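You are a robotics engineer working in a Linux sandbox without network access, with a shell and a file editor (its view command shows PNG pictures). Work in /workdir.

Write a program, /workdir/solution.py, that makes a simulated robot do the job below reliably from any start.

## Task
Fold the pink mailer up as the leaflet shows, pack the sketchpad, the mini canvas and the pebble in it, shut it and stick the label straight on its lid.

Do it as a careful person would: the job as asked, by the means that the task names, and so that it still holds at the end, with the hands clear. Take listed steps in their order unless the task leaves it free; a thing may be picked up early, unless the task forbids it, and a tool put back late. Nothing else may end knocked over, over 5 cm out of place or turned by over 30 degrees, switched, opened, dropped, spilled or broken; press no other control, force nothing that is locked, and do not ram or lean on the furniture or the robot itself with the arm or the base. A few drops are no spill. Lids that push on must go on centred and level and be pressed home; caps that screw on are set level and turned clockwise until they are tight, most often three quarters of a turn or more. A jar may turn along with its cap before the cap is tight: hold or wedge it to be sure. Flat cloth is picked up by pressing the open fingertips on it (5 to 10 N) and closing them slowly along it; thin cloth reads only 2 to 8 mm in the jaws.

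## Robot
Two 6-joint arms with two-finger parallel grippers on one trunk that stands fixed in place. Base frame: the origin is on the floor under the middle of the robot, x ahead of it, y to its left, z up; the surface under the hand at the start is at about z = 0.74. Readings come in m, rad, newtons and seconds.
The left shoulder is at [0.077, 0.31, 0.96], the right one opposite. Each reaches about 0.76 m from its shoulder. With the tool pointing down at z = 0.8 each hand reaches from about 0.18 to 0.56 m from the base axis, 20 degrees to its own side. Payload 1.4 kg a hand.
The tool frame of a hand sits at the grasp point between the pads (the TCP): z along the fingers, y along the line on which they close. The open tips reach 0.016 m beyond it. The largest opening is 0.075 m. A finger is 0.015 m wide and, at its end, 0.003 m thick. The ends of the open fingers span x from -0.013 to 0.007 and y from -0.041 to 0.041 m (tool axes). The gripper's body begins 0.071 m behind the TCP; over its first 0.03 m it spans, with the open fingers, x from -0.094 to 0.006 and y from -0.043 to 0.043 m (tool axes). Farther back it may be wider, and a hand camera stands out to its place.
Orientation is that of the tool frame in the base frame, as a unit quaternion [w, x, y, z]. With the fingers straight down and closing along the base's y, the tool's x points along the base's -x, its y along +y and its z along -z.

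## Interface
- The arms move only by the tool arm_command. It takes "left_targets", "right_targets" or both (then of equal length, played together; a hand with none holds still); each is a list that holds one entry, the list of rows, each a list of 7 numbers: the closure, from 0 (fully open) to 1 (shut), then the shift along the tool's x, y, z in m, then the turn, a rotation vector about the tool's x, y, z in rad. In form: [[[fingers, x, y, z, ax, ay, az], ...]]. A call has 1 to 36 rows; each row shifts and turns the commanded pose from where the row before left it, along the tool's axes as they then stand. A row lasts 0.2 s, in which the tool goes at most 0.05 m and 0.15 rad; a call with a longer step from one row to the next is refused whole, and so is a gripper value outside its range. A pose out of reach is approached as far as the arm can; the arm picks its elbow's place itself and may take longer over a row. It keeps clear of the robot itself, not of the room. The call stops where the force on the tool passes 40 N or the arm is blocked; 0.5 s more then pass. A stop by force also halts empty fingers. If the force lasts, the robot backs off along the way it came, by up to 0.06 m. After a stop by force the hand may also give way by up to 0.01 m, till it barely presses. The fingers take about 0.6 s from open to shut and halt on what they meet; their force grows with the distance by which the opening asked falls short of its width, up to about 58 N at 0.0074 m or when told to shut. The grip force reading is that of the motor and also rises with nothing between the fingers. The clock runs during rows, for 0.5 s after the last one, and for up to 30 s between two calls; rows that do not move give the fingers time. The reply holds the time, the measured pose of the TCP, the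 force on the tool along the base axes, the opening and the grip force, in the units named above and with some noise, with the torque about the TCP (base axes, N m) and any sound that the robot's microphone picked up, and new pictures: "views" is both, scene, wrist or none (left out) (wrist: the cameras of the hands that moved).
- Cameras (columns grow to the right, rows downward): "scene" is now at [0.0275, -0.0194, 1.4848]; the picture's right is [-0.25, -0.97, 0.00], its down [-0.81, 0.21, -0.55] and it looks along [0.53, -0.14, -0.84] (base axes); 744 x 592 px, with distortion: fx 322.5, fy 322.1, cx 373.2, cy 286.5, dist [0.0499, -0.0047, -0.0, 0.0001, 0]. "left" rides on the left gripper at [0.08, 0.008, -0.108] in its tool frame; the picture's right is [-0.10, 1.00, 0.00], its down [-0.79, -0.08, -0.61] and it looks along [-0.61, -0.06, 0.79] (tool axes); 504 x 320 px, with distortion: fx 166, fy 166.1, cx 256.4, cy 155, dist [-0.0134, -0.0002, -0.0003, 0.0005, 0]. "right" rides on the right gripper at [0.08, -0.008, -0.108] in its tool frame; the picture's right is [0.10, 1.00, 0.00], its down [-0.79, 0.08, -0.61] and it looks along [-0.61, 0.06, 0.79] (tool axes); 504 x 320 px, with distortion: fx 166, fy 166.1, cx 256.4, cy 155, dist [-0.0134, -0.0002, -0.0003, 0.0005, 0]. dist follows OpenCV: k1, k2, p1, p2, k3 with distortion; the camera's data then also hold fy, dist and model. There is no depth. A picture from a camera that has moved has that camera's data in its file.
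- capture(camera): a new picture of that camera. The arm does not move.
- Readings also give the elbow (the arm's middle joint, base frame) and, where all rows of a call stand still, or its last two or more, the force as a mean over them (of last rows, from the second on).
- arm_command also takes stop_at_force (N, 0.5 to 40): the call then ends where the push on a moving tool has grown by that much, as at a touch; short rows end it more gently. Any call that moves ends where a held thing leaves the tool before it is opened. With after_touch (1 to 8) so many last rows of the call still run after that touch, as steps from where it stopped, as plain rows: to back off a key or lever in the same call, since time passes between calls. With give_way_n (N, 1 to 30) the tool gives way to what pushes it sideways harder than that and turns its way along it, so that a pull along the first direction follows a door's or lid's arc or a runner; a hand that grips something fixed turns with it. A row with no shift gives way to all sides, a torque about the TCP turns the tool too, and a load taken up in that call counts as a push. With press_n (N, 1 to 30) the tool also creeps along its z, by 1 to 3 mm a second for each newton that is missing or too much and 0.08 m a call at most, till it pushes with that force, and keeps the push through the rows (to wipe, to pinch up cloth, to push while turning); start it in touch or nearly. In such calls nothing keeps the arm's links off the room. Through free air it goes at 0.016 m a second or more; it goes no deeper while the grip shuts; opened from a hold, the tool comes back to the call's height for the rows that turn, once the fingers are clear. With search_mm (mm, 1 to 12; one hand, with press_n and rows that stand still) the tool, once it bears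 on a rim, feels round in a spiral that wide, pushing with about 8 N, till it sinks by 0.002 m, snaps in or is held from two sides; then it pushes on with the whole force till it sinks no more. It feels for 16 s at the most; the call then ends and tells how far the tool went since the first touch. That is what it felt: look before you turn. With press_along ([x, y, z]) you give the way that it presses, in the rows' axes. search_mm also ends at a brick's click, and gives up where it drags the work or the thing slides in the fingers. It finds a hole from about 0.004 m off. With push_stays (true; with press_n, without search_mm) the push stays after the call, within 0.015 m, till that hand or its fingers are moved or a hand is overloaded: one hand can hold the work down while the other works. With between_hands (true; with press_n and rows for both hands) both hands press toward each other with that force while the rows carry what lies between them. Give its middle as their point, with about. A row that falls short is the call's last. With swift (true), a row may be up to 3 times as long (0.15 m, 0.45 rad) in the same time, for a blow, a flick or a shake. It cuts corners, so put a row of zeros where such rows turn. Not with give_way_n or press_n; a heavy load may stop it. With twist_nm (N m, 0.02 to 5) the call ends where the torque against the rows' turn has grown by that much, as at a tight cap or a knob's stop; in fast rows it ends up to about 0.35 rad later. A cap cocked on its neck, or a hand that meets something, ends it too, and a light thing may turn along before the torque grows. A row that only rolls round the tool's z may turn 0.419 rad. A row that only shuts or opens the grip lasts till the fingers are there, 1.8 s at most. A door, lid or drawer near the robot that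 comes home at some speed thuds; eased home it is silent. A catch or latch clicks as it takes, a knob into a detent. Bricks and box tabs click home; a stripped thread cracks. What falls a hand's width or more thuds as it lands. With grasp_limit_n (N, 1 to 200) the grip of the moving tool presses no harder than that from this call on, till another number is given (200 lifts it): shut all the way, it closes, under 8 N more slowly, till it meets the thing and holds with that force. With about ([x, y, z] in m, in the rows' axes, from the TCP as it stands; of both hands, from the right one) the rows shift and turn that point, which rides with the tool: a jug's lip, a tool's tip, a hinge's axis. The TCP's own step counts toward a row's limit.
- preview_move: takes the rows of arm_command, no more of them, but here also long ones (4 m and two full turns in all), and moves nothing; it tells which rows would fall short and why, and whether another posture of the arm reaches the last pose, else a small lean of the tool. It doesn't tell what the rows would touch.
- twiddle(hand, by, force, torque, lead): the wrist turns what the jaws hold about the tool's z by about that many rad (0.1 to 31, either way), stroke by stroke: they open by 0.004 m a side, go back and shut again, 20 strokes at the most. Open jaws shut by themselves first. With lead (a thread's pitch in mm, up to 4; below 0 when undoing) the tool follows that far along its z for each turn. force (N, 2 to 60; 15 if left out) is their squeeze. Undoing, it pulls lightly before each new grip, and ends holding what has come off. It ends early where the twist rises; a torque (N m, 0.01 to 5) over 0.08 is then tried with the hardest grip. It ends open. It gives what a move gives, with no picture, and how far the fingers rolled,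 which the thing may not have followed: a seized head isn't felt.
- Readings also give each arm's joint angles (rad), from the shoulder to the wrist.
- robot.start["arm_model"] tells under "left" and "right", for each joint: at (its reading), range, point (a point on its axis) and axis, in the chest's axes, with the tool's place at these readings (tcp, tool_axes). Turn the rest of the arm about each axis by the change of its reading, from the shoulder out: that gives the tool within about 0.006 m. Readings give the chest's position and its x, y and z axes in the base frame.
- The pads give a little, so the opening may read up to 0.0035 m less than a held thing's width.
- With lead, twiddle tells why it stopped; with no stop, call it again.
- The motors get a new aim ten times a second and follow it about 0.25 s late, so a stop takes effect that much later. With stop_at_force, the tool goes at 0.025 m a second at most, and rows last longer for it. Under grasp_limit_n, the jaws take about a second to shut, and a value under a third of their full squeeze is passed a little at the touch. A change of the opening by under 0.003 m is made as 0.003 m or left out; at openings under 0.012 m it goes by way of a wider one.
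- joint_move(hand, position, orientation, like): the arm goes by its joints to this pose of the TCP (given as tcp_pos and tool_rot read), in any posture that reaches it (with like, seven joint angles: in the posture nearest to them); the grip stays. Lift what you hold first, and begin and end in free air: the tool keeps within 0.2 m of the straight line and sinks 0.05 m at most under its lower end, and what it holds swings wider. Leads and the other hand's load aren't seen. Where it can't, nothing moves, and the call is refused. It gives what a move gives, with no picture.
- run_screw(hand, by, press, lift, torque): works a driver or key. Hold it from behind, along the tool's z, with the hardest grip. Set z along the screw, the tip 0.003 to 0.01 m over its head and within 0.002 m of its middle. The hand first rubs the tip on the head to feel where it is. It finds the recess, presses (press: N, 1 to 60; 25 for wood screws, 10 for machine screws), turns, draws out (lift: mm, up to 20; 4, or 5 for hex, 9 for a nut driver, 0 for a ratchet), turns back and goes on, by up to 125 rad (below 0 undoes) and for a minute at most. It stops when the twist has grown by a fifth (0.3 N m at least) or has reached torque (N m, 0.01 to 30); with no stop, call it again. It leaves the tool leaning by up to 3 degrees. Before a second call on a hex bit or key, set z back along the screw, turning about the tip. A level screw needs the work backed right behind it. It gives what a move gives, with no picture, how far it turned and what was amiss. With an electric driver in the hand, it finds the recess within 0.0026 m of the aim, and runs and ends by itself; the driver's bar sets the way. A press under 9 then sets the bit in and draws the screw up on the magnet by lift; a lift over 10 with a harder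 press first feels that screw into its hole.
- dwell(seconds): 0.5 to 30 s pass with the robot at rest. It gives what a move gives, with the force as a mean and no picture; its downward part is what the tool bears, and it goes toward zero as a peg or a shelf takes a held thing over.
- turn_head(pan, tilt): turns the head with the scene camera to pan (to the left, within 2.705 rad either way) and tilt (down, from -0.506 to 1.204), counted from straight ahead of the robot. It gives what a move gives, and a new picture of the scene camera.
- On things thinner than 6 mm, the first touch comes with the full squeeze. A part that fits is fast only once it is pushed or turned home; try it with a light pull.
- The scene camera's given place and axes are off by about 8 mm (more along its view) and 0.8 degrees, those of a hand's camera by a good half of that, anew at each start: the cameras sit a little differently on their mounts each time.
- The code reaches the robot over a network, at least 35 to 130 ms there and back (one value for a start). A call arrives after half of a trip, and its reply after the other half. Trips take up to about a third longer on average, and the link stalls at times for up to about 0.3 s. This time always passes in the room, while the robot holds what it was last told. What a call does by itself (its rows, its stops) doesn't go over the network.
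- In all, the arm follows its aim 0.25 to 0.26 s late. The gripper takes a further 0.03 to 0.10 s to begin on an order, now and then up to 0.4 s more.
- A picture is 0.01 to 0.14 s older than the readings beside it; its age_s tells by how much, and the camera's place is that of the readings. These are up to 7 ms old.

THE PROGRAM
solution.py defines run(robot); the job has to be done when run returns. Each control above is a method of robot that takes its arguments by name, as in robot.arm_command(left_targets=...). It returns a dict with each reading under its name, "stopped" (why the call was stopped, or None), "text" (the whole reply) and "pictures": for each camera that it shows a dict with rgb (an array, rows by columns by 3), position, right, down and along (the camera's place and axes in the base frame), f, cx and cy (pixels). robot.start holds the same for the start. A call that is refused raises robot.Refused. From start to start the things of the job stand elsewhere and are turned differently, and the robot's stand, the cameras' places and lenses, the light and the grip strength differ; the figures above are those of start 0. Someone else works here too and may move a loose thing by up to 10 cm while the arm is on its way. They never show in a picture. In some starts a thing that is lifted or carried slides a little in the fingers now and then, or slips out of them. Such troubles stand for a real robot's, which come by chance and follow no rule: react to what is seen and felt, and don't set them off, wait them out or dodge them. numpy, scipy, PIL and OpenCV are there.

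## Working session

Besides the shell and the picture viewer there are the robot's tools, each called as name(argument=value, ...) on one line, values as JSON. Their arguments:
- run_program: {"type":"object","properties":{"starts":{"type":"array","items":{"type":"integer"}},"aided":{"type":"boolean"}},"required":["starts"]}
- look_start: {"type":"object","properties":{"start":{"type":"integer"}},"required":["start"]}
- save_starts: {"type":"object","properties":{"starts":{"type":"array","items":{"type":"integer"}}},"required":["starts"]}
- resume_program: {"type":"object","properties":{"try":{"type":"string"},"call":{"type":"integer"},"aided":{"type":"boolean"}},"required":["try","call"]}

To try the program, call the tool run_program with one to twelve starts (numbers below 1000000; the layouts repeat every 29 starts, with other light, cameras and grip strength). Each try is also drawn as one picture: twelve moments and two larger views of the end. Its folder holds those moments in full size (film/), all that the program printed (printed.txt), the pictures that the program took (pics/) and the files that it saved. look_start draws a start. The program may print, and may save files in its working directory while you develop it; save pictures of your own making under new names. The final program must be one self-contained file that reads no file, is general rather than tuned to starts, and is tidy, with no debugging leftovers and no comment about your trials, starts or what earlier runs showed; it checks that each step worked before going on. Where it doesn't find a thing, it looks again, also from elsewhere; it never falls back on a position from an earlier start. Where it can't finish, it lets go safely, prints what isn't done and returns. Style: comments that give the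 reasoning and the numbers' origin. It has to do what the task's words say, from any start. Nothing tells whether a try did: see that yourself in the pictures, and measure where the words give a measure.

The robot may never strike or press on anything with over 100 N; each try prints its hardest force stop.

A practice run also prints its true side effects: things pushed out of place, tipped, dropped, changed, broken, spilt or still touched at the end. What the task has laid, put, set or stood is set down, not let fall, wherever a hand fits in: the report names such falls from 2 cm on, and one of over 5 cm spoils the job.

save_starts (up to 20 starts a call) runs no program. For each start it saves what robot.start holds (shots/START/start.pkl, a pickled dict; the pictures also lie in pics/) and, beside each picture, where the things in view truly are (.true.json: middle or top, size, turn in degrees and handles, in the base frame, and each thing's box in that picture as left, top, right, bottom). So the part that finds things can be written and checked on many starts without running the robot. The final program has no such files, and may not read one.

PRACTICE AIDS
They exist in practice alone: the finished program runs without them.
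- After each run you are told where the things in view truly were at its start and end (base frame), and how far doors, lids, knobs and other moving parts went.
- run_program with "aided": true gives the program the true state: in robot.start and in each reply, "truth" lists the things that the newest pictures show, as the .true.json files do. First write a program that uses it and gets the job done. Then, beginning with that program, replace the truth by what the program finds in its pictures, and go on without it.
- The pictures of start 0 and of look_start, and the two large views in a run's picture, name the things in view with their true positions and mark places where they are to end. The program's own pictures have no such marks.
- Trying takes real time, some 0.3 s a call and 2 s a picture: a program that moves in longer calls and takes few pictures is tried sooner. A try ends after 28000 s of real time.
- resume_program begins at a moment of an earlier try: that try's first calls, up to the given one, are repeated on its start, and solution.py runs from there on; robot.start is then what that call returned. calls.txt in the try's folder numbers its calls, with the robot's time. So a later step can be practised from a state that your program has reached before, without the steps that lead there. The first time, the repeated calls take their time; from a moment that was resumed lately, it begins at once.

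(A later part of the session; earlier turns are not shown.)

```bash
cd /workdir && ls && wc -l src/*.py
```

```text
__pycache__
an1.py
an10.py
an11.py
an12.py
an2.py
an3.py
an4.py
an5.py
an6.py
an7.py
an8.py
an9.py
avg.npy
cams.pkl
chart.png
coll.pkl
d.sh
dry
dry.py
dryall.sh
e.py
ed.py
errs.pkl
exp.py
exp_030.py
exp_051.py
f10.py
f11.py
f2.py
f3.py
f4.py
f5.py
f6.py
f7.py
f8.py
f9.py
feas.py
fits.pkl
gen_prev.py
lab.py
last.py
lg.sh
log.txt
look167.jpg
look175.jpg
look178.jpg
look187.jpg
look189.jpg
look198.jpg
look200.jpg
look205.jpg
look216.jpg
look235.jpg
m1.png
m2.png
marks.pkl
mk.py
mkexp.py
mkset.py
montage.py
pics
prev.pkl
prev_data.py
rec.pkl
runs
shots
solution.py
src
src_050
src_064
src_067
src_068
src_072
src_077
src_079
src_080
src_082
start0
t1.py
t10.py
t11.py
t12.py
t13.py
t14.py
t15.py
t2.py
t3.py
t4.py
t5.py
t6.py
t7.py
t8.py
t9.py
topview.py
tr.sh
trace.pkl
vis.py
   253 src/desk.py
   118 src/dev.py
   463 src/fold.py
   166 src/kin.py
   153 src/label.py
   100 src/main.py
   133 src/model.py
   486 src/motion.py
   166 src/pack.py
   207 src/place.py
   239 src/shut.py
   337 src/sight.py
  2821 total
```

```bash
cd /workdir && cat src/label.py src/main.py
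```

```text
# ---------------------------------------------------------------------------------------------------------- the label
#
# The label's frame has Y along its long side, pointing into the feeder. Its first 24 mm stand out over the feeder's lip.

LABEL_ON_LID = np.array([.02, 0, .0655])     # as the leaflet shows it: right of the lid's middle, its long side along Y


def at_label(label, heading, camera, tilt, gap=0, back=0, up=0, **pace):
    """The waypoint with the jaws across the label's faces, 12 mm in from its edge.

    The fingers head so many degrees to the left of its Y and dip by tilt; the camera is on their left (1) or right (-1).
    """
    ahead = np.array([-sin(heading), cos(heading), 0])
    R = axes(ahead * cos(tilt) - UP * sin(tilt), camera * cross(UP, ahead))
    return Way(label @ pose(R, np.array([.019 * sin(heading), -.0305, up]) - back * ahead), TIP, gap, **pace)


def levelled(T):
    """The pose turned the shortest way till its Z points up."""
    axis = cross(T[:3, 2], UP)
    return pose(rot(axis / max(length(axis), 1e-9) * math.acos(min(1., T[2, 2]))) @ T[:3, :3], T[:3, 3])


def peel(G, arm, heading, camera, tilt):
    def W(*jaws_and_offsets, pull=0, **pace):
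        return at_label(G.desk.things['label'] @ pose(p=[0, -pull, 0]), heading, camera, tilt, *jaws_and_offsets, **pace)

    # The arm's errors change with its posture, so the label is looked at with the hand as it will be for the grip.
    G.jump(arm, W(.03, .035, .09 - tilt / 500, wait=1))
    if not G.rehearsing and not FAKE:
        top = find(take_picture(G, arm)[0], 'label', G.desk.things['label'], .035, 15, rise=.006)
        if top is None:
            raise Trouble('the label is not on its feeder')
        G.desk.note('label', top)
    G.desk.heed(but=('label',))
    G.need(hand_gap(W(.03, .035).tcp, .03, G.box.points()), .005, .025, 'the mailer')
    G.move(arm, W(.03, .035, .003, wait=1))
    G.move(arm, G.trimmed(arm, W(.03, speed=.06)))
    G.say('at label', arm)  #dev
    G.clasp(arm, 0, SQUEEZE)
    G.move(arm, W(up=.006, pull=.015, speed=.03), W(up=.02, pull=.07, speed=.05), W(up=.05, pull=.07))
    arm.load = .08


def on_label(G, arm, lean, X, up, gap=0, **pace):
    """The waypoint for the other hand's fingertips on the label's place, X to the right of its middle."""
    return way(G.box.frame, LABEL_ON_LID + [X, 0, up], (arm.s, 0, 0), (arm.s * lean, 0), gap=gap, **pace)


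def lay(G, arm, heading, camera, flip, tilt, lean):
    """Lowers the label on the lid, its far end first. The other hand first sees how it hangs, and then holds it down."""
    other, turn, shift = G.other(arm), flip, np.zeros(3)

    def W(up, gap=0, back=0, **pace):
        return at_label(G.box.frame @ pose(spin(turn), LABEL_ON_LID + shift), heading, camera, tilt, gap, back, up, **pace)

    G.jump(arm, W(.065, wait=1))
    G.jump(other, on_label(G, other, lean, other.s * (lean - 25) / 500 + .035, .11, wait=1))
    for _ in range(0 if G.rehearsing or FAKE else 2):
        # The label runs on from the pads and sags by some 7 degrees. Laid flat about the pads, it should be in its place.
        expected = arm.tcp @ inv(at_label(np.eye(4), heading, camera, -7).tcp)
        picture = take_picture(G, other)
        seen = find(picture[0], 'label', expected, .03, 22, rise=.006, tilt=.12)
        if seen is None:
            arm.load = 0
            raise Trouble('the label is not in the jaws')
        sight(G, other, .002, picture=picture)
        seen = other.tcp @ inv(picture[1]) @ seen
        pads = apply(arm.tcp, TIP)
        flat = inv(G.box.frame) @ levelled(pose(seen[:3, :3], pads)) @ pose(p=(seen[:3, 3] - pads) @ seen[:3, :3])
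        # Its lowest edge meets the lid first and keeps its heading from then on.
        more = -wrap(heading_of(inv(G.box.frame) @ seen), 180)
        turn += more
        # The hand turns about the label's place, and takes the label's error round with it. That edge drags by 3 mm.
        shift[:2] = (spin(more) @ (shift + LABEL_ON_LID - flat[:3, 3]) + spin(turn + heading) @ [0, .003, 0])[:2]
        trace_label(G, flat, seen)  #dev
        G.move(arm, W(.065, speed=.08, wait=1))
    G.move(arm, W(.03, speed=.05), W(.008, speed=.03))
    # The fingertips press a little way from the pads, on the part of the label that is lying.
    away = G.box.frame[:3, :3] @ spin(turn) @ [0, .012, 0]

    def P(up, **pace):
        w = on_label(G, other, lean, .008, up, **pace)
        w.tip[:3, 3] += away
        return w

    G.move(other, P(.04), P(.012), P(0, speed=.03), P(0, push=downward(8)))
    G.clasp(arm, .012)
    arm.load = 0
    G.desk.forget('label')
    G.move(arm, W(.012, .012, .04, speed=.03), W(.06, .012, .07))
    G.move(other, P(.005), P(.05))


def smooth(G, arm, lean):
    """Presses the label on all over, with both fingertips at once, and then sees where it is."""
    G.jump(arm, on_label(G, arm, lean, 0, .06, .024, wait=1))
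    for gap, places in ((.024, (0, .02, -.02)), (.064, (-.02, 0, .02))):
        G.move(arm, *[on_label(G, arm, lean, X, up, gap, push=downward(force), speed=.06)
                      for X in places for up, force in ((.01, 0), (0, 10), (.01, 0))])
    G.move(arm, on_label(G, arm, lean, .02, .11, OPEN, wait=1))
    look(G, arm, .006, {'lid': 3})
    if not G.rehearsing and not FAKE:
        seen = find(take_picture(G, arm)[0], 'label', G.box.frame @ pose(p=LABEL_ON_LID), .05)
        if seen is None:
            raise Trouble('the label is not on the lid')
        seen = inv(G.box.frame) @ seen
        print(f'the label is {1000 * length(seen[:2, 3] - LABEL_ON_LID[:2]):.0f} mm from its place and turned by '
              f'{wrap(heading_of(seen), 180):.0f} degrees')
    G.labelled = True


def label_grips(G):
    """The grips by which the label could be drawn off its feeder if the mailer were out of the way, with their ease."""
    def peel_freely(G, *grip):
        G.box.place = np.array([1, 0, 0])
        for arm in G.arms:
            G.park(arm)
        peel(G, *grip)

    grips = {}
    for grip in itertools.product(G.arms, range(-120, 121, 15), (-1, 1)):
        ease, tilt = max((G.ease_of(peel_freely, *grip, tilt) * weight, tilt) for tilt, weight in ((15, 1), (24, .8)))
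        grips[(*grip, tilt)] = ease
    return {grip: ease for grip, ease in grips.items() if ease > .25 * max(grips.values())}


def peel_and_lay(G, arm, heading, camera, tilt):
    peel(G, arm, heading, camera, tilt)
    G.do(lay, [(arm, heading, camera, flip, dip, lean) for lean in (25, 42) for dip in (20, 27, 35) for flip in (0, 180)])


def label_box(G, grips):
    G.do(peel_and_lay, grips, [abs(grip[1]) / 200 - math.log2(ease) for grip, ease in grips.items()])


def press_label(G):
    G.do(smooth, [(arm, lean) for lean in (25, 42) for arm in G.arms[::-1]])


def shut_for_label(G):
    """A shut box offers no grip, so it is shut at a place where the label can be laid on it as well."""
    def shut_and_label(G):
        shut_box(G)
        if grips:
            label_box(G, grips)

    G.release(*G.arms)
    grips = label_grips(G) if 'label' in G.desk.things else {}
    make_room(G, (.39, -.11, -105), shut_and_label)
    shut_box(G)


# ----------------------------------------------------------------------------------------------------------- the job

def next_step(G):
    """The first thing that the state of the job still calls for: (what it is, how often it may be tried, the step).

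    The places wished for are those at which both arms reach that step best.
    """
    box = G.box
    if -1 not in box.locked:
        if rolled(box.angle, -1):
            return 'locking the left side', 5, lambda G: arrange(G, (.4, -.12, -110), roll_left)
        if flat_jobs(box):
            return 'creasing the blank', 16, crease_blank
        if not hooked(box, -1):
            return 'raising the left flap', 4, lambda G: arrange(G, (.42, -.15, -85), hook_left)
        if not creased(box, -1):
            return 'creasing the left flap', 4, lambda G: arrange(G, (.42, -.15, -90), lambda G: crease_side(G, -1, G.arms))
        if box.angle['front'] < 28:
            return 'raising the front wall', 5, lambda G: arrange(G, (.425, -.14, -80), raise_front)
        return 'locking the left side', 5, lock_left
    if 1 not in box.locked:
        return 'locking the right side', 6, lambda G: with_holder(G, -1, (.42, -.15, -90), lock_right, (-25, -32))
    for name in GOODS:
        if name in G.desk.things:
            return 'packing the ' + name, 8, lambda G: pack_goods(G, name)
    if box.angle['lid'] < 80:
        if box.angle['tuck'] < 30:
            return 'folding the tuck flap', 4, lambda G: with_holder(G, 1, (.44, -.18, -80), tuck_in)
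        for s, wish in ((-1, (.375, -.08, -90)), (1, (.385, -.1, -103))):
            if box.angle['wing', s] < 85:
                return 'folding the wings', 8, lambda G: with_holder(G, -s, wish, lambda G: wing_in(G, s))
        return 'shutting the lid', 4, shut_for_label
    if 'label' in G.desk.things:
        return 'laying the label', 4, lambda G: label_box(G, label_grips(G))
    if not G.labelled:
        return 'pressing the label on', 3, press_label
    return None


def let_go(G):
    """Takes both hands off whatever they hold or touch: the one at work first, and again if the other one was in its way."""
    for arm in 2 * sorted(G.arms, key=lambda arm: arm.let_go is not None):
        try:
            if arm.load and holds_goods(G, arm):
                arm.rebase(0)
                G.move(arm, way_to(pose(p=.05 * UP) @ arm.tcp, 0))
                arm.put_back()
            elif arm.let_go:
                G.release(arm)
            elif apply(arm.tcp, TIP)[2] < TABLE + .14:
                arm.rebase(arm.grip)
                withdraw(G, arm, min(OPEN, arm.opening + .02), .05)
        except Trouble as trouble:
            print('  letting go:', trouble)
        arm.load = 0
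    G.desk.heed()


def regroup(G):
    """After trouble: lets go, and finds out anew where the mailer is and how it has been left."""
    let_go(G)
    box = G.box
    if not box.locked and box.angle['front'] > 12:
        # Walls that neither a hand nor a rolled side holds have fallen back, and the blank may have rocked onto its lid.
        front = min(box.angle['front'], 46)
        fallen = [{'front': front, 'back': back, 'base': base} for back, base in ((42, 0), (42, 42), (20, 20), (0, 0))]
        box.expect({**dict.fromkeys(NAMES[5:], 5), **box.loose, 'front': 8, 'back': 8, 'base': 5},
                   *[{**guess, **walls} for guess in box.guesses
                     for walls in ([{'front': 84, 'back': 84}] if rolled({**box.angle, **guess}, -1) else fallen)])
    box.bend(box.guesses[0])
    find_mailer(G, 40)
    # Some shapes look alike from the head, so a hand's camera has the last word.
    box.expect(box.loose, {}, *box.guesses)
    x, y, _ = box.place
    G.do(overview, [(G.right, x - dx, y - dy, lean) for dy in (.12, .2) for dx in (.05, .1) for lean in (-20, 0)])
    check(G, G.right)


def run(robot):
    G, tries, lost = Rig(robot), collections.Counter(), survey
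    G, tries, lost = begin(G, tries, lost)  #dev
    while True:
        what, allowed, step = ('looking round', 12, lost) if lost else next_step(G) or (None, 0, None)
        G.mark(what, tries, lost)  #dev
        if step is None:
            for arm in G.arms:
                G.park(arm)
            return print('done')
        tries[what] += 1
        if tries[what] > allowed:
            let_go(G)
            return print('not done: stuck at', what)
        try:
            step(G)
            lost = None
        except Trouble as trouble:
            print(f'{what}: {trouble}')
            lost = lost or regroup
```

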